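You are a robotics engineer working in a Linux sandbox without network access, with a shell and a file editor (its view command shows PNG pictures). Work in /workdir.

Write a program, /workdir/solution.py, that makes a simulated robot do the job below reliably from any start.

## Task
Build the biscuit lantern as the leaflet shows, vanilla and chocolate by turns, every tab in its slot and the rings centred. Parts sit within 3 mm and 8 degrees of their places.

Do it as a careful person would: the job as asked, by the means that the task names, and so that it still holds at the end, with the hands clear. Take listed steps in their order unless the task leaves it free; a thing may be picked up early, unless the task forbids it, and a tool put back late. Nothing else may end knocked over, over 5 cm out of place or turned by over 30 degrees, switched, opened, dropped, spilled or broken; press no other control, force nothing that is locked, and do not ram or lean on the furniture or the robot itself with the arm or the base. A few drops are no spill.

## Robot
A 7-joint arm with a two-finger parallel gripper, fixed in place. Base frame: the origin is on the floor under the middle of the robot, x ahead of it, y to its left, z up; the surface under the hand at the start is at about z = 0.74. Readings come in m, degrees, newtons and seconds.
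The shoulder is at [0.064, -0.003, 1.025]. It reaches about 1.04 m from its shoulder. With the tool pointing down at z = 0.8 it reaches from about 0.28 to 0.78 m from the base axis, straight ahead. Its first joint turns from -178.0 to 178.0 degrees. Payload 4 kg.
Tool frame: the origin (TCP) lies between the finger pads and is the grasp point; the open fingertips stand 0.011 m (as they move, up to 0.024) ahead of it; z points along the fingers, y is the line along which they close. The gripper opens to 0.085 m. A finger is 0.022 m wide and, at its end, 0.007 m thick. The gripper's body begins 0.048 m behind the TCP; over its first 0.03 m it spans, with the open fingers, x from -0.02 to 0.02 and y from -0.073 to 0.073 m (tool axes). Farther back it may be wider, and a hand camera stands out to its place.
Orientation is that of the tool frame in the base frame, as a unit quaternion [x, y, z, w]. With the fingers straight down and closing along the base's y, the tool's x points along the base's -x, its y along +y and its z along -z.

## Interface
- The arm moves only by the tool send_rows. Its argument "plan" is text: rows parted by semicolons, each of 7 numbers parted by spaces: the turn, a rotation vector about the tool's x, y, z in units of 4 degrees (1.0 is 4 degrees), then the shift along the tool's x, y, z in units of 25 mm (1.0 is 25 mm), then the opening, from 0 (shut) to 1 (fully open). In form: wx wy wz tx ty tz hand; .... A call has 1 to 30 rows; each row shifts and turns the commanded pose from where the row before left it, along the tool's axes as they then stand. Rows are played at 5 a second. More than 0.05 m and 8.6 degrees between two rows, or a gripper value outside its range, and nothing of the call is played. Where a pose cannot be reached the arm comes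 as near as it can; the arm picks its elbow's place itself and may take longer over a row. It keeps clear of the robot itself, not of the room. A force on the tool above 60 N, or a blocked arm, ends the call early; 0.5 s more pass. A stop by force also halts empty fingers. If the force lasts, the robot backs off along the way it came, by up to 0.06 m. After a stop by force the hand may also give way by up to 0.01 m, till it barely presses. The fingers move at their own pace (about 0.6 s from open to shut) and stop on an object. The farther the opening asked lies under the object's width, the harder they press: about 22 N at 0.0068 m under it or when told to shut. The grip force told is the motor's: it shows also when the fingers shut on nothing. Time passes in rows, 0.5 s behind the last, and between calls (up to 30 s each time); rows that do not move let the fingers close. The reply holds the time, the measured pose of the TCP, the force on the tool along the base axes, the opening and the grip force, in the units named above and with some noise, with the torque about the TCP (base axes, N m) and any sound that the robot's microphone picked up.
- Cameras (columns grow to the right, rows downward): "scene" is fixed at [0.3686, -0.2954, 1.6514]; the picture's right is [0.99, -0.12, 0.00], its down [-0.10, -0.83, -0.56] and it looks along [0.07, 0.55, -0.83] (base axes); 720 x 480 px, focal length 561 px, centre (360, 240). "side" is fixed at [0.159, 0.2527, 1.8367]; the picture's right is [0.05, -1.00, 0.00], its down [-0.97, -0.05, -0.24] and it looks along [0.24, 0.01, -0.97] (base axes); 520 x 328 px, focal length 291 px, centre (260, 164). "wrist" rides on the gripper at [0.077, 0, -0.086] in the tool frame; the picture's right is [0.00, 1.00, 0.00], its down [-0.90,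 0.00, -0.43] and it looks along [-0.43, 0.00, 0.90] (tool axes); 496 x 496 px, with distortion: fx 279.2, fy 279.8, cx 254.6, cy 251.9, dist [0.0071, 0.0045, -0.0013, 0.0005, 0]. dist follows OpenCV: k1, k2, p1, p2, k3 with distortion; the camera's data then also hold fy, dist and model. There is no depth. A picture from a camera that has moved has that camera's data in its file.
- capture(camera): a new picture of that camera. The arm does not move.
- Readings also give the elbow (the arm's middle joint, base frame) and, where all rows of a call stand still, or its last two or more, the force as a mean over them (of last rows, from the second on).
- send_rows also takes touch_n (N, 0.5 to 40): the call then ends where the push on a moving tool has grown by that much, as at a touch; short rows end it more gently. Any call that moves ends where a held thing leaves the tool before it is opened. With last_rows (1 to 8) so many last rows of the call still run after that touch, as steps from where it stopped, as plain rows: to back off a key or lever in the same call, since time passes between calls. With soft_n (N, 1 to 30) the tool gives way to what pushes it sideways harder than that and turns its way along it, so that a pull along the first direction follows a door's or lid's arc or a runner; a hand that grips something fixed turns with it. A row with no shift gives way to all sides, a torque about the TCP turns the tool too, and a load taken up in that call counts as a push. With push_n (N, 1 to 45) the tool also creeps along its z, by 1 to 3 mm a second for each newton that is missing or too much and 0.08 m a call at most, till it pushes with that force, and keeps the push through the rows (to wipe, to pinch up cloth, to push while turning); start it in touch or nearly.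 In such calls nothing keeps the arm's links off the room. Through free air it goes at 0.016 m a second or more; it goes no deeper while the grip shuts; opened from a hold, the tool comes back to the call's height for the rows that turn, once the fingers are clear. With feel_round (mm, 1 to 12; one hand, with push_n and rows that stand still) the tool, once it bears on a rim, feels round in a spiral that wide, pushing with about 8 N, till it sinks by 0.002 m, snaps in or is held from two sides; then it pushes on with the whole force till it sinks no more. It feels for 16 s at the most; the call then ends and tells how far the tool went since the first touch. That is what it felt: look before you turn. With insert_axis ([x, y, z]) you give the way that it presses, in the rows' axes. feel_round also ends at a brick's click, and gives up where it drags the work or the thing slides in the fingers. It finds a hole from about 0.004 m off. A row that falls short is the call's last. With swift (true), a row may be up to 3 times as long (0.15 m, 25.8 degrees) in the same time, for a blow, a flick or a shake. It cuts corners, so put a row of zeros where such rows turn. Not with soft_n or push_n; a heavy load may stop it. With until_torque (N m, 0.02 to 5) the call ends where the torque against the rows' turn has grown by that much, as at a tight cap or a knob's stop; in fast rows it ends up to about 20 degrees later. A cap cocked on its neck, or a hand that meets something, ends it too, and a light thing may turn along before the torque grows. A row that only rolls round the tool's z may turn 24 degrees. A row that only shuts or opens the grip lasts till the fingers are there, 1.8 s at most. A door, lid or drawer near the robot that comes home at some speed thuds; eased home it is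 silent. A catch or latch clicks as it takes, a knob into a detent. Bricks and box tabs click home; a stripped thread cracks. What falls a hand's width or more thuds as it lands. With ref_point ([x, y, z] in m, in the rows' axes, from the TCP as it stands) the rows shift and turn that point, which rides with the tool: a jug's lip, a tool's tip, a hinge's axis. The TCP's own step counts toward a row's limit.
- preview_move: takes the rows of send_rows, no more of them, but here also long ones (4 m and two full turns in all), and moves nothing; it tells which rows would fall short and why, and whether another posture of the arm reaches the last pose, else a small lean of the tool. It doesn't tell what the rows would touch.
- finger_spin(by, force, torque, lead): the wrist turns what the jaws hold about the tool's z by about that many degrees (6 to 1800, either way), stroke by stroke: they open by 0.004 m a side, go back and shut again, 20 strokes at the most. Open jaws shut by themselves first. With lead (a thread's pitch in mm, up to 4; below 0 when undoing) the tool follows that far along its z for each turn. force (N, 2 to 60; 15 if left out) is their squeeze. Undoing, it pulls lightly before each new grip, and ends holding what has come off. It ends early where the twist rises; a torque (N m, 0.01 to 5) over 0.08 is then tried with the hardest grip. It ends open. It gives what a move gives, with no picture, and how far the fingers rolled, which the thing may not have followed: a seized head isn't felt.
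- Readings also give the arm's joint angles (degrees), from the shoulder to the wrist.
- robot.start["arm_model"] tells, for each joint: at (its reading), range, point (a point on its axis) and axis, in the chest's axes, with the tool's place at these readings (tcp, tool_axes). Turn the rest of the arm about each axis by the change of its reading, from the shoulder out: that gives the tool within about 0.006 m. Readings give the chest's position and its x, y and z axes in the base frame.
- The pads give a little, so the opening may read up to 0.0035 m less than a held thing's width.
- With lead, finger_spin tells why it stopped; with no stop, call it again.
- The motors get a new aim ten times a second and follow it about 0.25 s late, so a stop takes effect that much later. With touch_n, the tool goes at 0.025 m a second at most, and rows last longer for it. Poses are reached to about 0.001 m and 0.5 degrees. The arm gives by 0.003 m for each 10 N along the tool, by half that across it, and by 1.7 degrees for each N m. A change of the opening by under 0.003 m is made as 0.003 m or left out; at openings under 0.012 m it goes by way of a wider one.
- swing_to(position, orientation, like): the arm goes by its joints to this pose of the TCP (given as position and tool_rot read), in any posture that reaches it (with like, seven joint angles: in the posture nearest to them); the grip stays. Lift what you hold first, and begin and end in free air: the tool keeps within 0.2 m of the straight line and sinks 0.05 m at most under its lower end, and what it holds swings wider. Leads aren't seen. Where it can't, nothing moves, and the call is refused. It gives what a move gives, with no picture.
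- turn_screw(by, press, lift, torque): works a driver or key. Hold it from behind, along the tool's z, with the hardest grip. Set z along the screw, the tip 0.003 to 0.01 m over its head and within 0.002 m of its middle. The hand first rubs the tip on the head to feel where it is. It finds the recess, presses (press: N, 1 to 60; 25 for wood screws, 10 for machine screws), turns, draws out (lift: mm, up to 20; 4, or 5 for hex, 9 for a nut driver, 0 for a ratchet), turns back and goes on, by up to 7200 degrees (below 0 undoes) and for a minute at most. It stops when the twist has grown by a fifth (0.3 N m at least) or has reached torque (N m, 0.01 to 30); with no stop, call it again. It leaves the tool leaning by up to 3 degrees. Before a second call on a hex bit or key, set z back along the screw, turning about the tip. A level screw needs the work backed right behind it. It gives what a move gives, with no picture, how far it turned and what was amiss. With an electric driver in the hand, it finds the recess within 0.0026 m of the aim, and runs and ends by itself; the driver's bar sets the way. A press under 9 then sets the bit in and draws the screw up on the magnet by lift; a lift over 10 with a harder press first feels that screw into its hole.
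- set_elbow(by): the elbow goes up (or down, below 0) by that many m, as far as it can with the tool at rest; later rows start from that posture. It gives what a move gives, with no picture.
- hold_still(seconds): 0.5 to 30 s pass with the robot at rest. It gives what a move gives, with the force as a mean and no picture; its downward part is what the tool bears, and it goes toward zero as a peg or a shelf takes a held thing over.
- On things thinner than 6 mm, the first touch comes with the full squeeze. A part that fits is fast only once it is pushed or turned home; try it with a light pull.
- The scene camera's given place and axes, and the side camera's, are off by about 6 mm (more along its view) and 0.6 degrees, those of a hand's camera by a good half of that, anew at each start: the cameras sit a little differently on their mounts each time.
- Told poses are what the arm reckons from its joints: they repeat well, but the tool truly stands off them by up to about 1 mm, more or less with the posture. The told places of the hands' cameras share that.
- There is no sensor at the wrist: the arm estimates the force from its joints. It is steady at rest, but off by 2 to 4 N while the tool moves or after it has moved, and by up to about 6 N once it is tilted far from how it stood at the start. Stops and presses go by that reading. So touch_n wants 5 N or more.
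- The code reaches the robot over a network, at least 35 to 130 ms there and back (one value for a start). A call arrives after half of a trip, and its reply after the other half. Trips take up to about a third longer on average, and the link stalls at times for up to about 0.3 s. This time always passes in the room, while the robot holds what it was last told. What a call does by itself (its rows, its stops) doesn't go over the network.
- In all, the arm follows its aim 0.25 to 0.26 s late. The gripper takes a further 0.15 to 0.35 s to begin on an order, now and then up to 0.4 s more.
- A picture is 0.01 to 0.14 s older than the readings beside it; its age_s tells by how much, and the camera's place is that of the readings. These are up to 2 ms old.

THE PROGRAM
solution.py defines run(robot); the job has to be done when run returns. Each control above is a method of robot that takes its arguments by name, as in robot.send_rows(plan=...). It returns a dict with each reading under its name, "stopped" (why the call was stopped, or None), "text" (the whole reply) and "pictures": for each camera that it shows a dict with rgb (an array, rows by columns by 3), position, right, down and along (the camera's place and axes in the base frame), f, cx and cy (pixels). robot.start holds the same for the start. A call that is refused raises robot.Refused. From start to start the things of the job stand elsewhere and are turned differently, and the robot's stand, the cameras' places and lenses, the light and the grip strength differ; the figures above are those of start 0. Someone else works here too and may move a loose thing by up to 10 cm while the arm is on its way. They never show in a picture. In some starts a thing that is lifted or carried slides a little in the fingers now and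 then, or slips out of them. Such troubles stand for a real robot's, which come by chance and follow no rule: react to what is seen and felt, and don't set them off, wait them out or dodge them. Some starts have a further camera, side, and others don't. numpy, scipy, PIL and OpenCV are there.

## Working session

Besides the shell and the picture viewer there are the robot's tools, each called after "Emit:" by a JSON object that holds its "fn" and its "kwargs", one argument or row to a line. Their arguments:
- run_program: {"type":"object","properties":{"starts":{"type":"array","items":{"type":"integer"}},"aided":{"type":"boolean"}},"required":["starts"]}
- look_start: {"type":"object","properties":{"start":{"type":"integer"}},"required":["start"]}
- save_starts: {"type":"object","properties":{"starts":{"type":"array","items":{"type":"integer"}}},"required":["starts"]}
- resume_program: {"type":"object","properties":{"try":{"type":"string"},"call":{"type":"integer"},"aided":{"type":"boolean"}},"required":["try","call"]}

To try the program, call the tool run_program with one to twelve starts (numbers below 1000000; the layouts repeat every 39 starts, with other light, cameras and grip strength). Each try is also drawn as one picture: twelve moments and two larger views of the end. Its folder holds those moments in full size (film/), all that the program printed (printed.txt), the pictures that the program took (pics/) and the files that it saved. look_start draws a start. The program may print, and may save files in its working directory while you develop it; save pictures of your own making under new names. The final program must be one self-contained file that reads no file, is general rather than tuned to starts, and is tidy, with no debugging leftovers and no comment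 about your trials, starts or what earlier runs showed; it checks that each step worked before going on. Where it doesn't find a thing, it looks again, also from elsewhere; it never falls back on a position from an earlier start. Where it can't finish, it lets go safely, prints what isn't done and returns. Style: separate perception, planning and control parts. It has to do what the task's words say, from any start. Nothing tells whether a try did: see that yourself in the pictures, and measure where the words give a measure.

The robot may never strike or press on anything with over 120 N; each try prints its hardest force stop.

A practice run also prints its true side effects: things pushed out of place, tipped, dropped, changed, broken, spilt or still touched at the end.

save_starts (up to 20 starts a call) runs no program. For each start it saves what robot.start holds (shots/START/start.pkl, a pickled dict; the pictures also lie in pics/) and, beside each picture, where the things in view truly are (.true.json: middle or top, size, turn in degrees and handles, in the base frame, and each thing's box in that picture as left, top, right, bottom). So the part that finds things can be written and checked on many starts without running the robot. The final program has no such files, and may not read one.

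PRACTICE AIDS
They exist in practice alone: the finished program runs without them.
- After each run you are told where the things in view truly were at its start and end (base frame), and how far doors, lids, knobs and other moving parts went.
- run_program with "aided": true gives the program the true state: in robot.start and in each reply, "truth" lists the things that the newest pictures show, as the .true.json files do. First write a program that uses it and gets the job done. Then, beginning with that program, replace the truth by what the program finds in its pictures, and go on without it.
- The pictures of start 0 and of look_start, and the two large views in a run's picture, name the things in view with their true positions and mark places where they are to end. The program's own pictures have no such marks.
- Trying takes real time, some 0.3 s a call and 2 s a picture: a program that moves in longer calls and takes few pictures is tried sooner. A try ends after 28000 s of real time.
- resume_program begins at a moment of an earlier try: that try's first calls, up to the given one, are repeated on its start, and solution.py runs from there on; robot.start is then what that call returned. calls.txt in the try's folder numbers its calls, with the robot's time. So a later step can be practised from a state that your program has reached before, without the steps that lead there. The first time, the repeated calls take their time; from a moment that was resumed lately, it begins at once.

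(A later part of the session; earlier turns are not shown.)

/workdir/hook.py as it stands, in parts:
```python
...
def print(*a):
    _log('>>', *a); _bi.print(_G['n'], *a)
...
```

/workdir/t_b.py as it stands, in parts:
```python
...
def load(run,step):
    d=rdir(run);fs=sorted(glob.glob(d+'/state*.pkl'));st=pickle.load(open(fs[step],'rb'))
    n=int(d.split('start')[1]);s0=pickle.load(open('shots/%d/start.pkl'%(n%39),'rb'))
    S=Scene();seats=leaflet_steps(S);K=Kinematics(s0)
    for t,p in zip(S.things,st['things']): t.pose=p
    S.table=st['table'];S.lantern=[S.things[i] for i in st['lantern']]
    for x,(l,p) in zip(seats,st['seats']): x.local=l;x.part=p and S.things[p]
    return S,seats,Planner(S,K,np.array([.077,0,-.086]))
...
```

View /workdir/v/a.png

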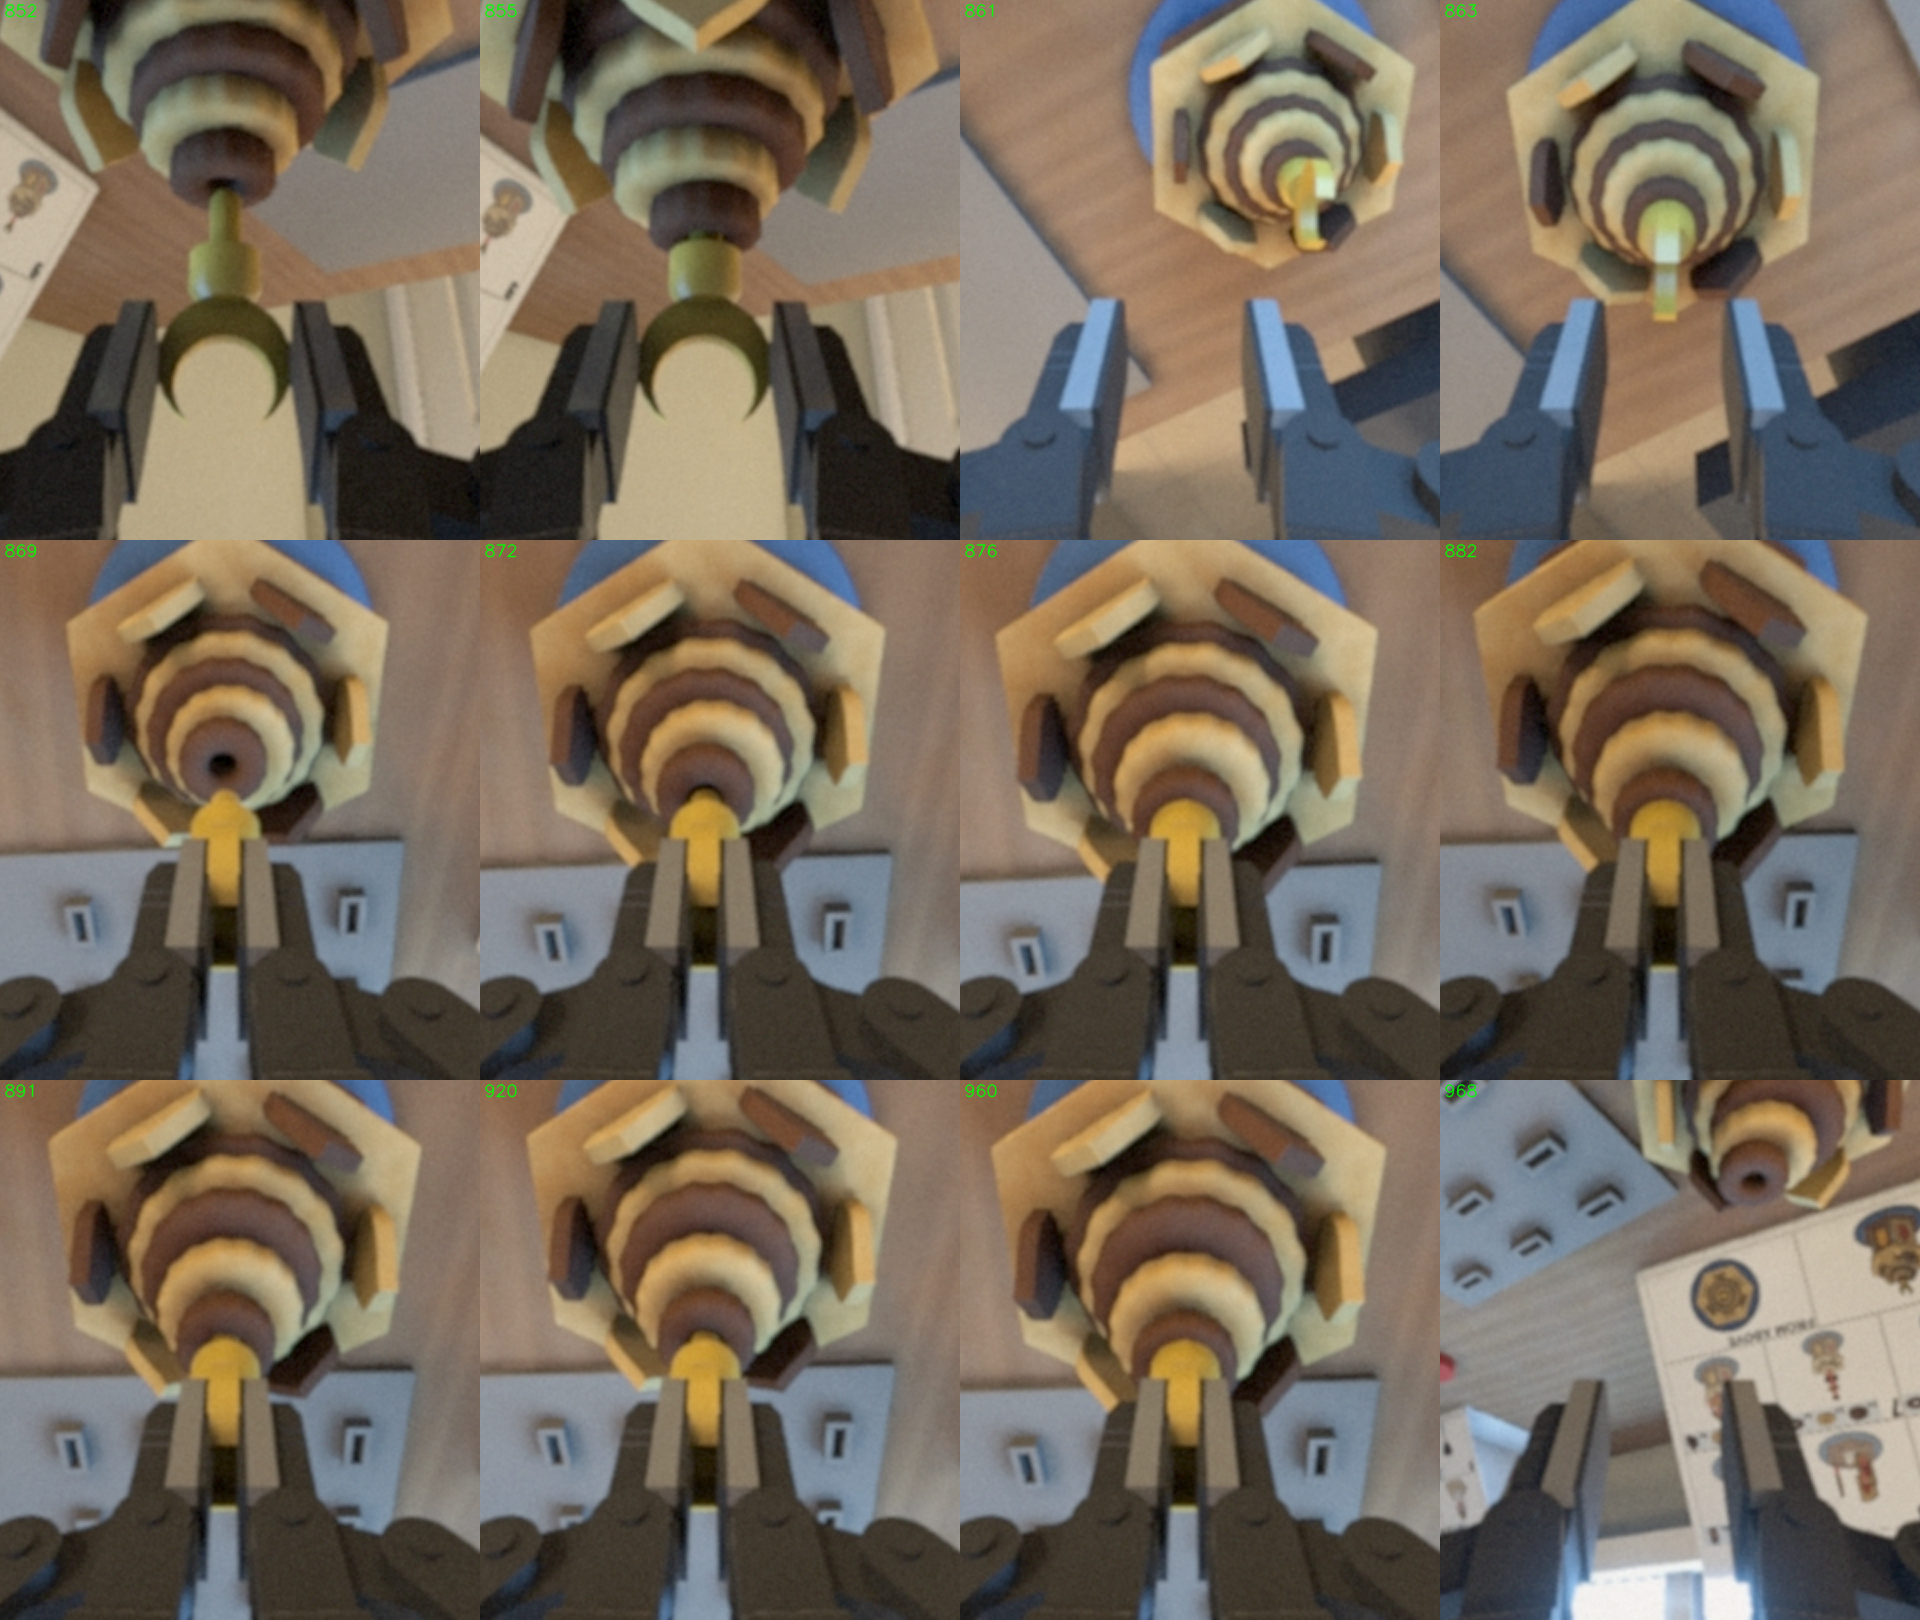

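```bash
cd /workdir && sed -n '/STEP 7/,$p' runs/025_start74/log.txt | cut -c1-190 | head -170; cat runs/025_start74/printed.txt | tail -5
```

```text
304  520 ==== STEP 7 roof
304  520 CHOOSE roof [ 62.9 474.3 763.6] y-122.1 t0.0 w46 cost 0.3 lean 0/0 [100   0  37   2] [ 101    0   48 -102]  0.3s
307  529  track True 0.95/0.96 0.95/0.95 0.95/0.95 0.95/0.96 [(0.8, 0.95)] [-0.2 -0.1 0.0 -0.0 -0.0 -0.0] T[-0.1  0.4 -0.4] y30 t0
309  530  track True 0.93/0.94 0.92/0.92 0.92/0.92 0.95/0.96 [(0.82, 0.95)] [-0.0 -0.3 0.1 -0.0 0.0 -0.0] T[-0.3  0.6 -0.3] y30 t0
310  531  settle [-0.4 -0.3 -0.2 0.1 -0.1 0.1]
311  535  feel True [0.1 0.1 -0.4 -0.2 0.1 -0.1]
349  578  pinch 19 46.2>46.0/0.3 45.4>45.6/1.0 45.2>45.6/0.3 44.8>45.1/0.7 44.6>45.1/2.0 44.4>45.1/2.3 44.2>45.1/1.9 44.0>45.1/2.0 43.8>45.1/2.2 43.6>45.1/3.5
350  580  route [(0.929), (0.899)] 0.3s
351  583    stop swing_to the held thing left the tool; the commanded pose is now the measured one [-0.3, -0.5, 0.9] 0.0432 0.0
351  583  swing False [ 78.2  34.8  -0.4  96.5   0.1  48.4 -35.1] [  66.53   28.27   -0.     91.75    0.07   59.94 -111.61]
351  583    load 43.2/0.0
353  585 >> Trying again: the roof slipped out of the fingers.
360  609  find roof 3 [(0.79, '[118.1 485.9 763.1] y-36.1 t0.0'), (0.79, '[118.1 485.9 763.1] y-156.1 t0.0')]  T[ 0.1 -0.1 -0.9] y30 t0 4.8s
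365  626  follow True 0.83/0.84 [0.5 0.1 -0.2 -0.0 0.0 0.2] T?
365  626  seated candle True 0.75/0.74 0.87/0.83 [0.5 0.6 0.0 0.0 0.0 0.0] T[ 0.4  0.3 -1.4] y7 t0
365  626  seated vanilla window True 0.86/0.85 0.86/0.85 [-0.6 0.6 0.3 -0.0 -0.0 -0.3] T[-1.  -0.  -0.3] y-0 t0
365  626  seated vanilla window True 0.88/0.87 0.88/0.86 [-0.1 0.4 -0.1 0.0 0.0 -0.2] T[-0.1 -0.6 -0.5] y-0 t0
365  626  seated vanilla window True 0.92/0.92 0.92/0.91 [0.1 -0.3 -0.0 0.0 0.0 -0.4] T[ 0.2 -1.1 -0.5] y-0 t0
365  626  seated chocolate window True 0.89/0.87 0.89/0.86 [-0.6 -0.5 0.2 -0.0 0.0 0.0] T[ 0.4 -0.2 -0.3] y0 t0
365  626  seated chocolate window True 0.78/0.76 0.79/0.75 [0.5 -1.1 0.1 -0.0 0.0 0.0] T[-0.3 -0.8 -0.3] y0 t0
365  626  seated chocolate window True 0.89/0.86 0.88/0.85 [-0.0 -0.8 -0.2 0.0 -0.0 -0.6] T[-0.7 -0.2 -0.7] y-0 t0
365  626 CHOOSE roof [118.1 485.9 763.1] y-36.1 t0.0 w46 cost 0.3 lean 0/0 [105   0  33 -89] [ 101    0   48 -101]  0.1s
368  636  track True 0.97/0.98 0.97/0.97 0.97/0.97 0.97/0.98 [(0.79, 0.97)] [0.2 0.1 -0.2 0.0 0.0 0.0] T[ 0.3 -0.2 -1. ] y30 t0
370  638  track True 0.90/0.92 0.89/0.90 0.89/0.91 0.94/0.96 [(0.77, 0.94)] [-0.3 0.2 0.4 -0.0 -0.0 0.0] T[ 0.2  0.2 -0.7] y30 t0
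371  639  settle [-0.1 0.1 0.2 0.0 0.1 -0.0]
372  642  feel True [0.0 -0.3 -0.3 -0.0 -0.1 0.0]
410  686  pinch 19 44.8>45.1/1.1 44.6>45.1/1.5 44.4>45.1/2.0 44.2>45.1/2.2 44.0>45.1/1.8 43.8>45.1/1.9 43.6>45.1/3.7
411  688    load 45.1/3.5
411  688  route [(0.958), (0.898)] 0.1s
414  691  held 0.89/0.89 [-0.4 -0.8 0.2 -0.3 -0.0 -0.3] dent 0.3 0.0s T[-0.1  0.7 -0.3] y-30 t0
414  691  follow True 0.82/0.81 [-0.2 -0.2 -0.1 0.0 0.0 -0.1] T?
416  695  feel True left 8.7
417  695  held 0.88/0.90 [-0.4 -0.6 -0.1 -0.3 -0.0 -0.3] dent 0.2 0.0s T[ 0.5  0.5 -1.1] y30 t0
420  699  settle [-0.1 0.1 -0.1 0.1 0.2 -0.2]
421  700  feel True left 0.9
422  700  held 0.88/0.90 [-0.3 -0.8 0.4 -0.7 -0.1 -0.3] dent 0.3 0.0s T[ 0.4  0.7 -0.7] y30 t0
425  704  follow True 0.64/0.96 [-0.1 0.2 0.0 0.0 0.0 0.0] T?
425  704  seated roof True 0.89/0.90 0.90/0.92 [-0.1 -0.0 0.2 0.0 -0.0 -0.3] T[ 0.5  0.7 -0.8] y30 t0
425  704 ==== STEP 8 largest ring
425  704 CHOOSE largest ring [272.1 601.  760.2] y-26.5 t0.0 w80 cost 1.4 lean 0/0 [59  0 59 15] [ 93   0  52 -11]  4.6s
426  710  route [(0.885), (0.855)] 0.1s
429  717  track True 0.92/0.92 0.87/0.87 0.88/0.87 0.90/0.91 [(0.83, 0.9)] [-0.3 0.5 -0.0 0.0 0.0 -0.4] T[ 0.1  0.6 -0.4] y0 t0
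431  719  track True 0.88/0.89 0.85/0.84 0.85/0.84 0.87/0.88 [(0.8, 0.87)] [0.0 -0.1 -0.1 0.0 0.0 0.2] T[ 0.1  0.4 -0.5] y0 t0
432  721  settle [-0.4 0.3 0.3 0.1 -0.1 0.2]
433  724  feel True [-0.1 -0.2 -0.1 -0.1 0.1 -0.2]
459  752  pinch 13 81.0>81.1/0.7 80.8>81.1/0.3 80.4>81.1/1.2 80.2>81.1/0.9 80.0>80.8/1.9
460  754    load 80.8/0.7
460  754  route [(0.988), (0.898)] 0.4s
463  758  held 0.73/0.72 [-0.8 -0.4 1.1 0.2 -0.2 0.0] dent 0.1 0.9s T[-0.7  0.4 -1.5] y0 t0
463  758  follow True 0.93/0.95 [0.0 -0.3 0.6 0.0 0.0 0.0] T[ 0.3  0.9 -0.2] y30 t0
465  762  feel True left 2.5
466  762  held 0.78/0.77 [-0.7 -0.4 1.0 0.1 0.2 -0.2] dent -0.2 1.0s T[-0.4  0.5 -2.1] y0 t0
466  762  follow True 0.93/0.93 [-0.1 -0.1 -0.1 -0.0 -0.0 -0.0] T[ 0.2  1.1 -0.3] y30 t0
469  767  settle [-0.3 -0.3 0.0 -0.1 0.3 0.0]
470  768  feel True left -0.7
473  771  follow True 0.95/0.96 [0.3 0.2 -0.1 -0.0 0.0 0.0] T[ 0.1  0.7 -0.5] y30 t0
473  771  seated largest ring True 0.82/0.83 0.87/0.87 [-1.1 -0.3 -0.0 0.0 0.0 0.0] T[-0.3  0.8 -1. ] y0 t0
473  771 ==== STEP 9 large ring
473  771 CHOOSE large ring [187.6 737.5 760. ] y-179.9 t0.0 w70 cost 1.8 lean 16/16 [ 44  12  56 -44] [ 87 -16  62 119]  3.5s
476  778  track True 0.98/0.98 0.97/0.96 0.96/0.96 0.97/0.97 [(0.9, 0.97)] [-0.4 -0.7 0.2 -0.0 -0.0 -0.4] T[ 0.   0.1 -0.3] y-0 t0
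478  779  track True 0.97/0.97 0.97/0.97 0.97/0.97 0.97/0.98 [(0.91, 0.97)] [0.0 -0.1 -0.1 -0.0 -0.0 -0.0] T[ 0.   0.2 -0.4] y-0 t0
480  781  settle [-0.1 -0.1 0.4 0.3 -0.1 0.1]
481  784  feel True [-0.4 -0.4 -0.2 0.2 0.3 -0.2]
505  811  pinch 12 70.2>70.8/1.4 70.0>70.8/0.5 69.8>70.8/0.9 69.6>70.8/2.3
506  814    load 70.8/2.5
506  814  route [(0.903), (0.915)] 0.4s
508  824    TEXT ['heard: thud']
508  824    load 69.6/0.0
509  825 >> Trying again: the large ring slipped out of the fingers.
516  842  find large ring 3 [(0.57, '[320.  465.9 823. ] y16.7 t87.4'), (0.53, '[285.4 412.2 823.8] y-97.7 t84.0')]  T[-11.6  56.6 -41.2] y-5 t0 8.6s
522  869  find large ring 3 [(0.4, '[313.1 437.4 845.9] y104.3 t50.9'), (0.38, '[363.6 427.2 829.4] y-17.9 t66.0')]  T[-21.5  37.4 -21.6] y-8 t0 5.6s
528  893  find large ring 3 [(0.42, '[313.5 421.7 784.6] y-134.4 t27.3'), (0.33, '[296.5 399.8 842.3] y82.2 t53.6')]  T[-17.8  15.9 -84.3] y1 t0 2.9s
532  904  route [(0.929), (0.899)] 0.1s
535  908  find large ring 3 [(0.52, '[272.9 424.8 825.6] y-104.3 t87.3'), (0.51, '[275.3 428.1 825.5] y-105.1 t89.6')]  T[-54.8  19.3 -38.6] y9 t0 4.5s
541  937  find large ring 3 [] 0 [] 0.1s
566  980  find large ring 12 [(0.67, '[227.5 704.8 759.7] y104.0 t0.0'), (0.67, '[227.5 704.8 759.8] y-166.0 t0.0')]  T[-0.5 -0.2 -0.8] y-0 t0 22.6s
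566  980 CHOOSE large ring [227.5 704.8 759.7] y104.0 t0.0 w70 cost 2.6 lean 8/8 [ 31   7  72 112] [ 84  -4  65 -29]  53.9s
569 1013  track True 0.77/0.81 0.76/0.73 0.76/0.73 0.75/0.78 [(0.71, 0.75)] [-0.0 0.9 0.5 -0.0 -0.0 0.2] T[-1.3 -0.4 -0.2] y0 t0
571 1015  track True 0.74/0.76 0.73/0.71 0.74/0.73 0.74/0.78 [(0.69, 0.74)] [0.2 -0.3 -0.2 -0.0 0.0 -0.1] T[-1.1 -0.1 -0.5] y0 t0
572 1016  settle [0.4 -0.4 -0.5 -0.1 0.0 -0.1]
573 1019  feel True [-0.0 -0.7 -0.0 -0.1 0.1 0.1]
617 1069  pinch 22 68.4>68.4/0.4 67.8>68.4/1.5 67.6>68.4/1.6
618 1071  route [(0.944), (0.914)] 0.2s
621 1081  held 0.76/0.76 [-0.7 -0.6 0.9 0.1 0.1 -0.0] dent 0.4 0.8s T[-0.8 -0.1 -1.7] y0 t0
621 1081  follow True 0.95/0.94 [-0.4 1.2 -0.4 0.0 0.0 0.1] T[ 0.3  1.2 -0.8] y30 t0
623 1084  feel True left 2.6
623 1084    load 68.4/1.7
624 1084  held 0.63/0.63 [-0.9 -0.3 0.5 0.2 0.5 -0.1] dent 0.3 0.9s T[-1.2  0.  -1.3] y0 t0
624 1084  follow True 0.95/0.95 [0.3 -0.1 0.0 0.0 -0.0 -0.0] T[-0.   1.1 -0.8] y30 t0
629 1091  settle [0.1 -0.3 -0.3 0.2 -0.0 0.2]
630 1092  feel True left -0.7
633 1095  follow True 0.95/0.95 [-0.2 0.3 0.1 0.0 -0.0 0.0] T[ 0.3  1.  -0.7] y30 t0
633 1095  seated large ring None 0.51/0.51 0.43/0.44 [0.1 -0.2 -0.8 0.2 -0.0 -22.3] T[-0.9  0.1 10. ] y-0 t0
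638 1104  follow True 0.91/0.91 [0.1 0.3 -0.2 0.0 -0.0 0.0] T[ 0.5  0.7 -0.8] y30 t0
638 1104  seated large ring None 0.51/0.50 0.50/0.49 [0.0 -0.5 -0.7 0.2 -0.0 -22.3] T[-0.9  0.1 10. ] y-0 t0
645 1131  find large ring 3 [(0.61, '[294.1 405.4 827.4] y112.8 t64.0'), (0.55, '[335.1 442.4 830. ] y64.5 t65.2')]  T[-44.5   4.2 -38. ] y-0 t0 8.1s
645 1131 PUSH None 136.2s
645 1131 >> Trying again: there was no room to take the large ring.
652 1178  find large ring 3 [(0.58, '[371.8 452.8 823.9] y-45.5 t89.2'), (0.5, '[380.8 461.9 793.6] y128.8 t80.4')]  T[ 34.   45.8 -39.2] y-1 t0 8.6s
658 1203  find large ring 3 [(0.45, '[307.9 416.5 854.6] y163.1 t4.1')]  T[-26.4  13.7 -13.8] y5 t0 1.8s
664 1217  find large ring 3 [(0.4, '[314.5 426.6 853.9] y82.1 t0.0')]  T[-19.5  23.6 -14.6] y-8 t0 1.8s
670 1235  find large ring 3 [(0.45, '[298.7 411.2 833.8] y113.4 t57.5'), (0.38, '[297.7 397.9 801.3] y128.6 t46.9')]  T[-40.    8.7 -32.1] y0 t0 3.9s
676 1256  find large ring 3 [(0.63, '[286.6 404.2 825.1] y87.3 t79.4'), (0.57, '[294.2 398.7 831.6] y87.3 t62.8')]  T[-52.6   2.6 -38.9] y-3 t0 8.0s
676 1256 PUSH None 78.9s
676 1256 >> Trying again: there was no room to take the large ring.
683 1302  find large ring 3 [(0.6, '[406.9 390.9 827.1] y104.9 t68.0'), (0.48, '[382.6 439.8 823. ] y-34.3 t88.8')]  T[ 68.  -10.8 -38. ] y-8 t0 8.5s
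683 1302 CHOOSE large ring [406.9 390.9 827.1] y104.9 t68.0 w70 cost 2.8 lean 45/24 [ 60 -32  89 -24] [ 95 -29  55 111]  11.8s
684 1313  route [(1.015), (0.885)] 0.3s
687 1320  track False 0.54/0.71 0.62/0.61 0.37/0.36 0.35/0.35 [(0.12, 0.35)] [0.0 0.0 0.0 0.0 0.0 0.0] T[ 68.  -10.8 -38. ] y-8 t0
687 1320 >> Trying again: the large ring was not where it was seen.
694 1337  find large ring 3 [(0.56, '[297.9 402.7 837.2] y-166.8 t36.0'), (0.55, '[305.  427.6 837.5] y-141.6 t45.2')]  T[-39.3   0.1 -30.3] y-10 t0 7.9s
700 1359  find large ring 3 [(0.61, '[287.3 402.4 737.4] y75.9 t85.8'), (0.59, '[337.4 438.8 834.3] y27.7 t55.5')]  T[ -52.     0.9 -126. ] y8 t0 5.6s
700 1359 PUSH None 5.5s
700 1359 >> Trying again: there was no room to take the large ring.
707 1395  find large ring 3 [(0.48, '[338.3 441.7 831.9] y32.9 t62.1'), (0.33, '[394.5 463.6 776.5] y132.5 t36.3')]  T[  4.3  43.6 -33.7] y10 t0 8.2s
713 1418  find large ring 3 [(0.32, '[347.4 436.7 786.4] y93.5 t63.0'), (0.3, '[312.5 454.4 850.7] y-177.1 t81.9')]  T[ 18.1  35.1 -79.1] y3 t0 3.9s
717 1433  route [(0.876), (0.846)] 0.1s
720 1440  find large ring 3 [] 0 [] 0.0s
720 1440  route [(0.877), (0.951)] 0.1s
727 1468  find large ring 3 [(0.6, '[266.6 363.1 728.7] y-104.7 t89.9'), (0.58, '[281.1 411.  822.1] y76.2 t91.3')]  T[ -72.7  -38.5 -134.3] y7 t0 8.5s
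727 1468 PUSH None 4.3s
727 1468 >> Trying again: there was no room to take the large ring.
727 1468 >> Not done: the large ring is out of sight or out of reach. Not in place: large ring, middle ring, small ring, smallest ring, chocolate leaf, vanilla leaf, chocolate leaf, vanilla 
728 1483  feel True [-1.1 -0.0 -0.6 0.2 -0.3 0.0]
728 1483 END real 1989 cpu 484 rss 443
676 Trying again: there was no room to take the large ring.
687 Trying again: the large ring was not where it was seen.
700 Trying again: there was no room to take the large ring.
727 Trying again: there was no room to take the large ring.
727 Not done: the large ring is out of sight or out of reach. Not in place: large ring, middle ring, small ring, smallest ring, chocolate leaf, vanilla leaf, chocolate leaf, vanilla leaf, chocolate leaf, vanilla leaf, finial.
```

View /workdir/runs/025_start74/film.png

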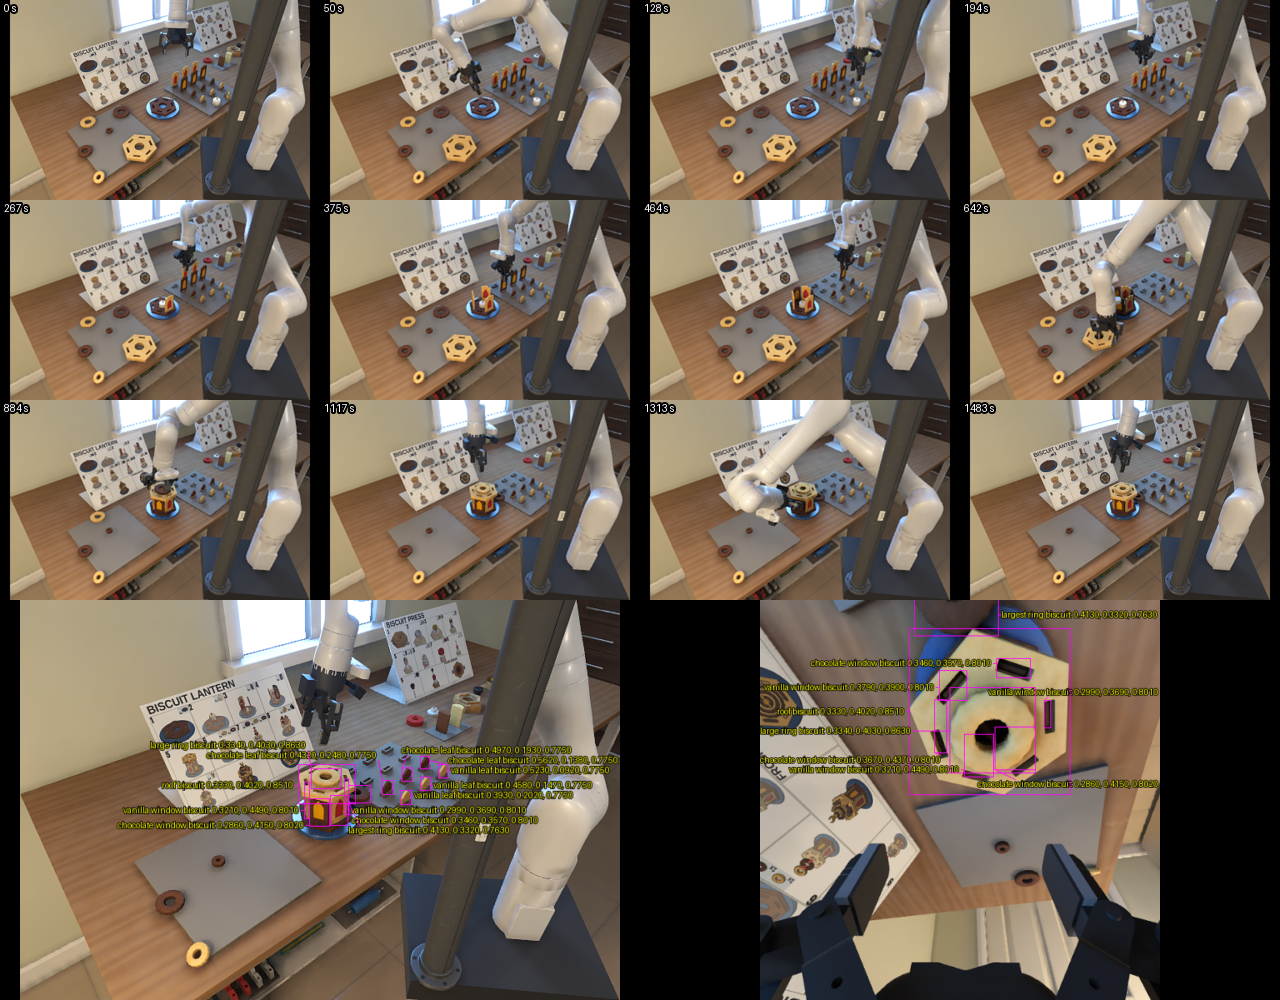

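```bash
cd /workdir && export OMP_NUM_THREADS=1 && cat > /tmp/e.py <<'E'
import pickle,glob,numpy as np
last=None
for f in sorted(glob.glob('runs/025_start74/v0[45]*.pkl')+glob.glob('runs/025_start74/v06[0-4]*.pkl')):
    r=pickle.load(open(f,'rb'));T=r['truth'];T=T['things'] if isinstance(T,dict) else T
    print(f[-8:-4],(r['tool'][:3,3]*1e3).round(),r['tool'][:3,2].round(2),[(t['name'][:7],np.round(np.array(t['centre'])*1e3).tolist()) for t in T if 'ring' in t['name']])
E
python3 - < /tmp/e.py; sed -n '/STEP 2 /,/STEP 5/p' runs/025_start65/log.txt | cut -c1-170 | grep -v seated; sed -n '500,512p;345,354p' runs/025_start74/calls.txt | cut -c1-220
```

```text
0414 [248. 432. 898.] [-0.  0. -1.] [('largest', [272.0, 601.0, 755.0]), ('large r', [188.0, 738.0, 755.0])]
0417 [304. 375. 876.] [ 0.01  0.   -1.  ] [('largest', [272.0, 601.0, 755.0]), ('large r', [188.0, 738.0, 755.0])]
0422 [304. 376. 868.] [ 0.01  0.01 -1.  ] [('largest', [272.0, 601.0, 755.0]), ('large r', [188.0, 738.0, 755.0])]
0425 [304. 376. 908.] [ 0.01  0.01 -1.  ] [('largest', [272.0, 601.0, 755.0]), ('large r', [188.0, 738.0, 755.0])]
0429 [227. 604. 855.] [ 0. -0. -1.] [('largest', [272.0, 601.0, 755.0]), ('large r', [188.0, 738.0, 755.0])]
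0431 [271. 602. 807.] [-0. -0. -1.] [('largest', [272.0, 601.0, 755.0]), ('large r', [188.0, 738.0, 755.0])]
0463 [332. 404. 898.] [ 0. -0. -1.] [('largest', [332.0, 403.0, 888.0]), ('large r', [188.0, 738.0, 755.0])]
0466 [333. 405. 877.] [ 0. -0. -1.] [('largest', [333.0, 404.0, 868.0]), ('large r', [188.0, 738.0, 755.0])]
0473 [333. 404. 916.] [ 0. -0. -1.] [('largest', [333.0, 404.0, 864.0]), ('large r', [188.0, 738.0, 755.0])]
0476 [202. 689. 857.] [ 0.19  0.19 -0.96] [('largest', [333.0, 404.0, 864.0]), ('large r', [188.0, 738.0, 755.0])]
0478 [181. 730. 811.] [ 0.19  0.19 -0.96] [('largest', [333.0, 404.0, 864.0]), ('large r', [188.0, 738.0, 755.0])]
0512 [ 361.  394. 1010.] [-0.  0. -1.] [('largest', [333.0, 404.0, 864.0]), ('large r', [228.0, 705.0, 755.0])]
0514 [ 303.  404. 1010.] [-0.  0. -1.] [('largest', [333.0, 404.0, 864.0]), ('large r', [228.0, 705.0, 755.0])]
0516 [ 335.  389. 1011.] [-0.05  0.26 -0.97] [('largest', [333.0, 404.0, 864.0]), ('large r', [228.0, 705.0, 755.0])]
0518 [316. 430. 913.] [ 0.  0. -1.] [('largest', [333.0, 404.0, 864.0]), ('large r', [228.0, 705.0, 755.0])]
0520 [319. 461. 917.] [ 0.32 -0.12 -0.94] [('largest', [333.0, 404.0, 864.0]), ('large r', [228.0, 705.0, 755.0])]
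0522 [317. 457. 918.] [-0.2  -0.17 -0.97] [('largest', [333.0, 404.0, 864.0]), ('large r', [228.0, 705.0, 755.0])]
0524 [278. 416. 919.] [ 0.17 -0.29 -0.94] [('largest', [333.0, 404.0, 864.0]), ('large r', [228.0, 705.0, 755.0])]
0526 [278. 412. 918.] [ 0.32  0.12 -0.94] [('largest', [333.0, 404.0, 864.0]), ('large r', [228.0, 705.0, 755.0])]
0528 [235. 376. 898.] [ 0.26  0.22 -0.94] [('largest', [333.0, 404.0, 864.0]), ('large r', [228.0, 705.0, 755.0])]
0530 [256. 399. 914.] [-0. -0. -1.] [('largest', [333.0, 404.0, 864.0]), ('large r', [228.0, 705.0, 755.0])]
0532 [284. 407. 920.] [-0.06  0.34 -0.94] [('largest', [333.0, 404.0, 864.0]), ('large r', [228.0, 705.0, 755.0])]
0535 [239. 447. 898.] [ 0.26 -0.22 -0.94] [('largest', [333.0, 404.0, 864.0]), ('large r', [228.0, 705.0, 755.0])]
0537 [-66. 587. 930.] [-0. -0. -1.] [('largest', [333.0, 404.0, 864.0]), ('large r', [228.0, 705.0, 755.0])]
0539 [-52. 613. 929.] [-0.34 -0.   -0.94] [('largest', [333.0, 404.0, 864.0]), ('large r', [228.0, 705.0, 755.0])]
0541 [-84. 598. 931.] [ 0.05  0.25 -0.97] [('largest', [333.0, 404.0, 864.0]), ('large r', [228.0, 705.0, 755.0])]
0544 [ 515. -252. 1059.] [-0. -0. -1.] [('largest', [413.0, 332.0, 763.0]), ('large r', [228.0, 705.0, 755.0])]
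0546 [ 580.  -18. 1059.] [-0.  0. -1.] [('largest', [413.0, 332.0, 763.0]), ('large r', [228.0, 705.0, 755.0])]
0548 [ 532.  219. 1060.] [-0. -0. -1.] [('largest', [413.0, 332.0, 763.0]), ('large r', [228.0, 705.0, 755.0])]
0550 [ 380.  410. 1059.] [ 0. -0. -1.] [('largest', [413.0, 332.0, 763.0]), ('large r', [228.0, 705.0, 755.0])]
0552 [ 159.  510. 1059.] [-0.  0. -1.] [('largest', [413.0, 332.0, 763.0]), ('large r', [228.0, 705.0, 755.0])]
0554 [  78.  520. 1059.] [ 0. -0. -1.] [('largest', [413.0, 332.0, 763.0]), ('large r', [228.0, 705.0, 755.0])]
0556 [   6.  517. 1060.] [ 0.  0. -1.] [('largest', [413.0, 332.0, 763.0]), ('large r', [228.0, 705.0, 755.0])]
0558 [  88.  520. 1060.] [-0. -0. -1.] [('largest', [413.0, 332.0, 763.0]), ('large r', [228.0, 705.0, 755.0])]
0560 [ 319.  451. 1059.] [-0.  0. -1.] [('largest', [413.0, 332.0, 763.0]), ('large r', [228.0, 705.0, 755.0])]
0562 [ 496.  283. 1059.] [-0.  0. -1.] [('largest', [413.0, 332.0, 763.0]), ('large r', [228.0, 705.0, 755.0])]
0564 [ 576.   54. 1059.] [-0. -0. -1.] [('largest', [413.0, 332.0, 763.0]), ('large r', [228.0, 705.0, 755.0])]
0566 [ 546. -186. 1060.] [-0.  0. -1.] [('largest', [413.0, 332.0, 763.0]), ('large r', [228.0, 705.0, 755.0])]
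0569 [228. 658. 859.] [ 0.13  0.03 -0.99] [('largest', [413.0, 332.0, 763.0]), ('large r', [228.0, 705.0, 755.0])]
0571 [221. 703. 811.] [ 0.13  0.03 -0.99] [('largest', [413.0, 332.0, 763.0]), ('large r', [228.0, 705.0, 755.0])]
0621 [332. 403. 914.] [-0.13 -0.05 -0.99] [('largest', [413.0, 332.0, 763.0]), ('large r', [332.0, 404.0, 900.0])]
0624 [334. 402. 892.] [-0.13 -0.05 -0.99] [('largest', [413.0, 332.0, 763.0]), ('large r', [335.0, 402.0, 878.0])]
0633 [339. 406. 930.] [-0.13 -0.06 -0.99] [('largest', [413.0, 332.0, 763.0]), ('large r', [334.0, 403.0, 863.0])]
0636 [305. 393. 974.] [ 0.  0. -1.] [('largest', [413.0, 332.0, 763.0]), ('large r', [334.0, 403.0, 863.0])]
0638 [329. 406. 978.] [ 0.26 -0.22 -0.94] [('largest', [413.0, 332.0, 763.0]), ('large r', [334.0, 403.0, 863.0])]
0641 [339. 373. 999.] [-0. -0. -1.] [('largest', [413.0, 332.0, 763.0]), ('large r', [334.0, 403.0, 863.0])]
0643 [319. 429. 999.] [ 0.  0. -1.] [('largest', [413.0, 332.0, 763.0]), ('large r', [334.0, 403.0, 863.0])]
0645 [ 320.  397. 1001.] [ 0.24  0.08 -0.97] [('largest', [413.0, 332.0, 763.0]), ('large r', [334.0, 403.0, 863.0])]
0648 [320. 407. 945.] [ 0.  0. -1.] [('largest', [413.0, 332.0, 763.0]), ('large r', [334.0, 403.0, 863.0])]
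 98  200 ==== STEP 2 vanilla window
 98  200 CHOOSE vanilla window [601.  267.7 762. ] y-47.2 t0.0 w7 cost 0.0 lean 0/0 [ 66   0  63 106] [91  0 50 24]  0.1s
101  204  track True 0.84/0.87 0.84/0.87 0.84/0.88 0.84/0.86 [(0.66, 0.84)] [-0.2 -0.1 -0.0 -0.0 0.0 0.5] T[-0.  -0.3  0.4] y0 t0
103  205  track True 0.87/0.88 0.85/0.88 0.85/0.88 0.94/0.94 [(0.69, 0.94)] [-0.2 -0.2 0.2 0.0 0.0 -0.1] T[-0.2 -0.5  0.7] y0 t0
104  206  settle [0.4 0.1 0.3 -0.0 -0.1 -0.2]
105  210  feel True [-0.1 0.1 -0.0 -0.1 0.0 0.2]
125  234  pinch 10 6.2>6.3/0.9 5.8>6.3/1.0 5.6>6.3/2.7
126  237  route [(0.972), (0.882)] 0.2s
129  243  held 0.90/0.91 [0.2 0.3 -0.3 -0.6 0.2 0.1] dent -0.2 0.0s T[ 0.  -0.3  0.4] y-0 t1
129  243  follow True 0.92/0.93 [0.4 0.1 -0.4 -0.0 -0.0 0.2] T?
131  246  feel True left 13.8
132  246  held 0.91/0.91 [0.2 0.4 -0.1 -0.6 0.1 0.1] dent -0.3 0.0s T[-0.3 -0.5  0.2] y-0 t0
132  246  follow True 0.93/0.93 [-0.3 0.2 -0.0 -0.0 -0.0 -0.0] T?
133  248  settle [-0.1 0.3 0.0 0.2 -0.1 -0.3]
134  250  feel True left 0.5
135  250  held 0.93/0.92 [-0.6 0.6 -0.5 -0.3 0.0 0.1] dent -0.3 0.0s T[ 0.4 -0.3  0.5] y-0 t0
138  254  follow True 0.93/0.93 [-0.1 -0.2 0.1 -0.0 -0.0 0.0] T?
138  254 ==== STEP 3 vanilla window
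138  254 CHOOSE vanilla window [658.7 205.3 762. ] y-47.2 t0.0 w7 cost 0.0 lean 0/0 [ 57   0  68 113] [ 87   0  52 -44]  0.1s
141  261  track True 0.87/0.89 0.87/0.89 0.87/0.89 0.87/0.88 [(0.69, 0.87)] [-0.2 -0.3 -0.0 -0.0 0.0 0.4] T[ 0.8 -0.2  0.4] y0 t0
143  262  track True 0.90/0.91 0.89/0.91 0.89/0.91 0.95/0.94 [(0.69, 0.95)] [0.0 -0.0 0.1 0.0 -0.0 -0.2] T[ 0.8 -0.3  0.5] y0 t0
145  265  settle [0.0 0.4 -0.1 -0.2 -0.1 -0.2]
146  268  feel True [-0.1 0.3 -0.7 -0.0 -0.1 0.2]
158  282  pinch 6 6.4>6.3/1.7
159  284    load 6.3/0.7
159  284  route [(1.012), (0.882)] 0.3s
162  297 >> Trying again: the vanilla window slipped out of the fingers.
169  322  find vanilla window 3 [(0.49, '[319.9 448.2 833.5] y15.4 t179.6'), (0.33, '[320.1 408.2 774.7] y-165.0 t30.1')]  T[ 0.2 -0.9 -5. ] y0 t0 9.6s
175  348  find vanilla window 3 [(0.73, '[320.2 448.9 763.8] y-164.8 t0.2')]  T[-0.   0.2  0.3] y0 t0 2.5s
175  348 CHOOSE vanilla window [320.2 448.9 763.8] y-164.8 t0.2 w7 cost 0.0 lean 0/0 [ 88   0  51 -44] [ 87   0  52 -44]  13.5s
178  360  track True 0.89/0.90 0.85/0.85 0.85/0.85 0.85/0.82 [(0.72, 0.85)] [1.2 0.8 -3.0 0.1 -0.2 -0.6] T[ 1.   1.  -2.8] y-0 t0
180  362  track True 0.90/0.90 0.68/0.65 0.68/0.65 0.94/0.92 [(0.78, 0.94)] [-1.4 -0.8 3.6 0.1 0.0 0.6] T[-0.4  0.1  0.8] y0 t0
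181  363  settle [0.3 0.2 0.1 -0.1 0.1 -0.0]
182  367  feel True [0.1 -0.3 -0.4 -0.1 -0.1 0.0]
200  388  pinch 9 6.8>6.3/0.5 6.4>6.3/0.6 6.0>6.3/0.7 5.8>6.3/2.2
201  390    load 6.3/2.2
203  391  held 0.94/0.94 [-0.2 -0.4 0.2 0.3 0.2 0.1] dent -0.1 0.0s T[-0.2  0.2 -0.4] y0 t0
203  391  follow True 0.87/0.88 [-0.4 -0.0 -0.1 -0.0 0.0 -0.1] T?
205  394  feel True left 14.0
206  394  held 0.95/0.94 [-0.3 0.1 -0.1 0.2 0.2 0.3] dent -0.1 0.0s T[-0.1  0.5 -0. ] y-0 t0
206  394  follow True 0.88/0.90 [0.0 0.2 0.4 -0.0 0.0 0.0] T?
208  396  settle [0.2 -0.2 -0.3 0.0 0.1 -0.1]
209  399  feel True left 0.6
210  399  held 0.96/0.96 [-0.4 0.2 0.1 0.0 0.2 0.1] dent -0.2 0.0s T[0.4 0.5 0.4] y0 t0
213  402  follow True 0.84/0.86 [0.2 -0.3 -0.3 -0.0 0.0 -0.0] T?
213  402 ==== STEP 4 chocolate window
213  402 CHOOSE chocolate window [495.5 285.9 762. ] y-47.2 t0.0 w7 cost 0.3 lean 0/0 [87  0 52 99] [101   0  45 -36]  0.3s
216  412  track True 0.88/0.89 0.84/0.85 0.84/0.85 0.86/0.86 [(0.66, 0.86)] [-0.0 -0.1 -0.1 -0.0 0.0 0.6] T[0.4 0.3 0.4] y0 t0
218  414  track True 0.86/0.86 0.83/0.83 0.83/0.83 0.87/0.87 [(0.67, 0.87)] [-0.1 -0.2 0.1 0.0 0.0 -0.0] T[0.2 0.1 0.5] y0 t0
219  415  settle [-0.5 -0.0 -0.2 0.1 -0.2 -0.1]
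220  419  feel True [-0.2 -0.5 -0.4 -0.2 -0.1 0.1]
238  440  pinch 9 6.6>6.3/0.7 6.2>6.3/0.6 5.8>6.3/1.8
239  442    load 6.3/0.5
240  444 >> Trying again: the chocolate window slipped out of the fingers.
247  460  find chocolate window 3 [(0.62, '[494.8 286.1 761.9] y-49.3 t0.0'), (0.62, '[494.8 286.1 761.9] y-49.3 t0.0')]  T[-0.2 -0.   0.4] y-0 t0 7.5s
247  460 CHOOSE chocolate window [494.8 286.1 761.9] y-49.3 t0.0 w7 cost 4.0 lean 32/32 [  88   37   59 -123] [ 126   79   25 -127]  13.3s
250  478  track True 0.85/0.85 0.83/0.82 0.83/0.82 0.84/0.83 [(0.55, 0.84)] [-0.0 -0.5 0.1 -0.0 0.0 0.4] T[-0.2 -0.5  0.4] y0 t0
252  479  track True 0.83/0.83 0.82/0.82 0.82/0.82 0.80/0.82 [(0.54, 0.8)] [0.2 0.2 0.1 -0.0 0.0 0.0] T[-0.1 -0.3  0.5] y0 t0
253  481  settle [-0.4 0.2 -0.1 0.0 0.3 0.0]
254  484  feel True [-0.0 -0.2 0.1 -0.2 -0.2 -0.0]
268  500  pinch 7 6.2>6.3/1.7
269  502  route [(0.984), (0.954)] 0.1s
272  506  held 0.72/0.71 [-0.4 0.7 -0.3 -0.0 0.0 -0.0] dent 0.0 0.6s T[-0.2 -0.2 -0.2] y-0 t1
272  506  follow True 0.90/0.89 [0.1 -0.4 0.1 -0.0 0.0 -0.2] T?
274  513  feel True left 14.1
274  513    load 6.3/2.1
275  513  held 0.75/0.74 [-0.4 0.3 -0.7 -0.0 -0.0 0.0] dent -0.1 0.5s T[ 0.3 -0.1  0.2] y-0 t1
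275  513  follow True 0.81/0.82 [-0.1 0.4 0.2 -0.0 0.0 0.1] T?
276  515  settle [-0.3 0.2 0.5 0.1 0.1 0.1]
277  518  feel True left -0.4
278  518  held 0.71/0.67 [-0.9 0.2 -1.6 -0.1 -0.3 0.2] dent -0.2 0.5s T[-0.5 -0.  -1. ] y-0 t0
281  521  follow True 0.86/0.89 [-0.0 -0.2 -0.2 -0.0 0.0 -0.1] T?
281  521 ==== STEP 5 chocolate window
345 572.5 s send_rows
346 573.4 s send_rows
347 574.6 s send_rows
348 575.8 s send_rows
349 577.6 s send_rows
350 579.7 s send_rows
351 583.1 s swing_to
352 583.9 s send_rows
353 585.3 s send_rows
354 587.0 s send_rows
500 805.7 s send_rows
501 806.7 s send_rows
502 807.9 s send_rows
503 809.0 s send_rows
504 810.2 s send_rows
505 811.4 s send_rows
506 813.6 s send_rows
507 815.4 s swing_to
508 824.0 s swing_to
509 825.4 s send_rows
510 826.6 s send_rows
511 829.2 s swing_to
512 829.2 s capture
```

```bash
cd /workdir && sed -n '1,22p' runs/025_start70/log.txt | cut -c1-190; sed -n '/STEP 7/,$p' runs/025_start70/log.txt | cut -c1-190 | grep -v seated | head -30; grep -c REFUSED runs/025*/log.txt; grep -h REFUSED runs/02*/log.txt | cut -c10-260 | sort | uniq -c | sort -rn | head -5; sed -n '536,548p' runs/025_start74/calls.txt
```

```text
  2    0  base True [385.3 482.  765.5] y105.2 t0.0 [(0.86, 0.98), (0.31, 0.49), (0.25, 0.41)]
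 25   40  base True [402.1 474.1 763.3] y164.8 t0.0 [(0.71, 0.76), (0.37, 0.58), (0.31, 0.51)]
 25   40  calib True [1.8 0.7 -5.9 0.2 -0.2 -0.2] [402.4 473.7 764. ] y165.1 t0.0
 25   40  rack True [591.5 281.9 740.4] y-47.1 t0.0
 27   50  route [(0.881), (0.851)] 0.1s
 30   56  route [(0.906), (0.876)] 0.1s
 33   65  route [(0.881), (0.851)] 0.1s
 38   80  calib True [0.9 0.2 -6.4 0.2 -0.2 -0.2] [402.6 473.8 764.2] y165.0 t0.0
 38   80  rack True [591.7 281.9 740.7] y-47.1 t0.0
 38   80  find roof 10 [(0.73, '[190.2 516.4 764.4] y0.2 t0.0'), (0.24, '[248.  793.  754.2] y-21.8 t0.0')]  T[-0.8 -0.6  0.4] y-30 t0 3.8s
 38   80  find finial 10 [(0.7, '[678.6 144.1 748.7] y40.5 t76.6')]  T? 2.9s
 38   80  find candle 10 [(0.73, '[361.9 243.  745.7] y92.9 t21.4'), (0.32, '[740.9 439.9 758.4] y62.6 t90.0')]  T[-0.5  0.2 -1.3] y-1 t22 10.0s
 38   80  find largest ring 10 [(0.8, '[317.3 667.6 761.1] y-46.1 t0.0'), (0.36, '[ 98.5 754.8 765. ] y-178.4 t27.0')]  T[-0.7 -0.4  0.6] y-0 t0 3.9s
 38   80  find large ring 10 [(0.64, '[217.8 501.3 761.2] y-93.0 t0.0'), (0.61, '[213.4 782.3 760.8] y132.3 t0.0')]  T[-100.2 -166.7    0.7] y-2 t0 5.0s
 38   80  find middle ring 10 [(0.66, '[101.  753.4 761.1] y143.4 t0.0'), (0.33, '[250.8 636.8 762.2] y58.1 t89.4')]  T[-113.   -29.6    0.6] y9 t0 4.0s
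 38   80  find small ring 10 [(0.68, '[-14.5 641.2 761.1] y171.6 t0.0'), (0.44, '[192.5 562.2 760.5] y43.4 t20.6')]  T[-228.5 -141.8    0.6] y-7 t0 3.7s
 38   80  find smallest ring 10 [(0.74, '[238.4 629.4 761.2] y-151.0 t0.0'), (0.53, '[508.6 323.9 763.5] y136.3 t89.8')]  T[-79.6 -38.6   0.7] y7 t0 3.9s
 38   80 ==== STEP 0 candle
 38   80 CHOOSE candle [361.9 243.  745.7] y92.9 t21.4 w36 cost 2.3 lean 8/24 [118  14  29   1] [ 91 -38  35 -87]  3.6s
 41  116  track True 0.43/0.43 0.54/0.58 0.80/0.78 0.81/0.79 [(0.76, 0.81)] [2.0 -1.0 1.0 -0.6 -0.8 -1.2] T[-0.1  1.6  0.2] y-2 t22
 43  117  track True 0.77/0.76 0.76/0.73 [(0.74, 0.76)] [-0.4 0.0 -0.3 0.0 0.2 -2.4] T[-0.   1.3 -0.2] y-5 t22
 45  119  settle [0.7 0.2 -0.4 -0.0 0.0 0.1]
276  480 ==== STEP 7 roof
276  480 PUSH None 6.6s
276  480 >> Trying again: there was no room to take the roof.
283  506  find roof 3 [(0.8, '[190.7 516.2 763.8] y-59.9 t0.0'), (0.8, '[190.7 516.2 763.8] y-59.9 t0.0')]  T[-0.3 -0.8 -0.2] y-30 t0 6.2s
283  506  recall 0.8 [190.7 516.2 763.8] y0.1 t0.0
288  526  follow True 0.86/0.88 [-0.1 -0.1 -0.2 -0.0 -0.0 -0.1] T?
288  526 PUSH None 6.7s
288  526 >> Trying again: there was no room to take the roof.
295  560  find roof 3 [(0.78, '[190.7 516.4 763.6] y-119.9 t0.0'), (0.78, '[190.7 516.5 763.6] y-60.0 t0.0')]  T[-0.3 -0.6 -0.4] y-30 t0 5.9s
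295  560  recall 0.78 [190.7 516.4 763.6] y-59.9 t0.0
300  578  follow True 0.85/0.86 [0.1 -0.1 0.1 0.0 0.0 0.1] T?
300  578 PUSH None 6.9s
300  578 >> Trying again: there was no room to take the roof.
307  603  find roof 3 [(0.81, '[190.7 516.3 764. ] y-59.9 t0.0'), (0.81, '[190.7 516.3 764. ] y-59.9 t0.0')]  T[-0.3 -0.7 -0. ] y-30 t0 4.4s
307  603  recall 0.81 [190.7 516.3 764. ] y-59.9 t0.0
312  620  follow True 0.87/0.88 [-0.2 0.1 -0.0 -0.0 0.0 0.0] T?
312  620 PUSH None 6.4s
312  620 >> Trying again: there was no room to take the roof.
319  645  find roof 3 [(0.8, '[190.6 516.4 764.1] y-59.9 t0.0'), (0.8, '[190.6 516.4 764.1] y-59.9 t0.0')]  T[-0.4 -0.6  0.1] y-30 t0 4.2s
319  645  recall 0.8 [190.6 516.4 764.1] y-59.9 t0.0
324  662  follow True 0.81/0.83 [0.2 -0.1 -0.2 -0.0 0.0 -0.0] T?
324  662 PUSH None 6.5s
324  662 >> Trying again: there was no room to take the roof.
331  685  find roof 3 [(0.81, '[190.6 516.3 763.9] y-179.9 t0.0'), (0.81, '[190.6 516.3 763.9] y-59.9 t0.0')]  T[-0.4 -0.7 -0.1] y-30 t0 3.9s
331  685  recall 0.81 [190.6 516.3 763.9] y-59.9 t0.0
336  702  follow True 0.84/0.85 [-0.1 0.2 0.0 -0.0 0.0 -0.0] T?
336  702 PUSH None 6.5s
336  702 >> Trying again: there was no room to take the roof.
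336  702 >> Not done: the roof is out of sight or out of reach. Not in place: roof, largest ring, large ring, middle ring, small ring, smallest ring, chocolate leaf, vanilla leaf, chocolate 
337  712  feel True [-0.2 -0.1 0.2 0.1 -0.2 -0.2]
runs/025_start64/log.txt:0
runs/025_start65/log.txt:0
runs/025_start69/log.txt:0
runs/025_start70/log.txt:0
runs/025_start72/log.txt:0
runs/025_start74/log.txt:0
runs/025_start75/log.txt:0
runs/025_start76/log.txt:0
      1 REFUSED swing_to it found no way there; nothing moved
      1  REFUSED swing_to it found no way there; nothing moved
536 920.2 s swing_to
537 920.2 s capture
538 925.6 s swing_to
539 925.7 s capture
540 937.4 s swing_to
541 937.5 s capture
542 949.6 s swing_to
543 950.4 s swing_to
544 950.5 s capture
545 952.6 s swing_to
546 952.7 s capture
547 954.7 s swing_to
548 954.7 s capture
```

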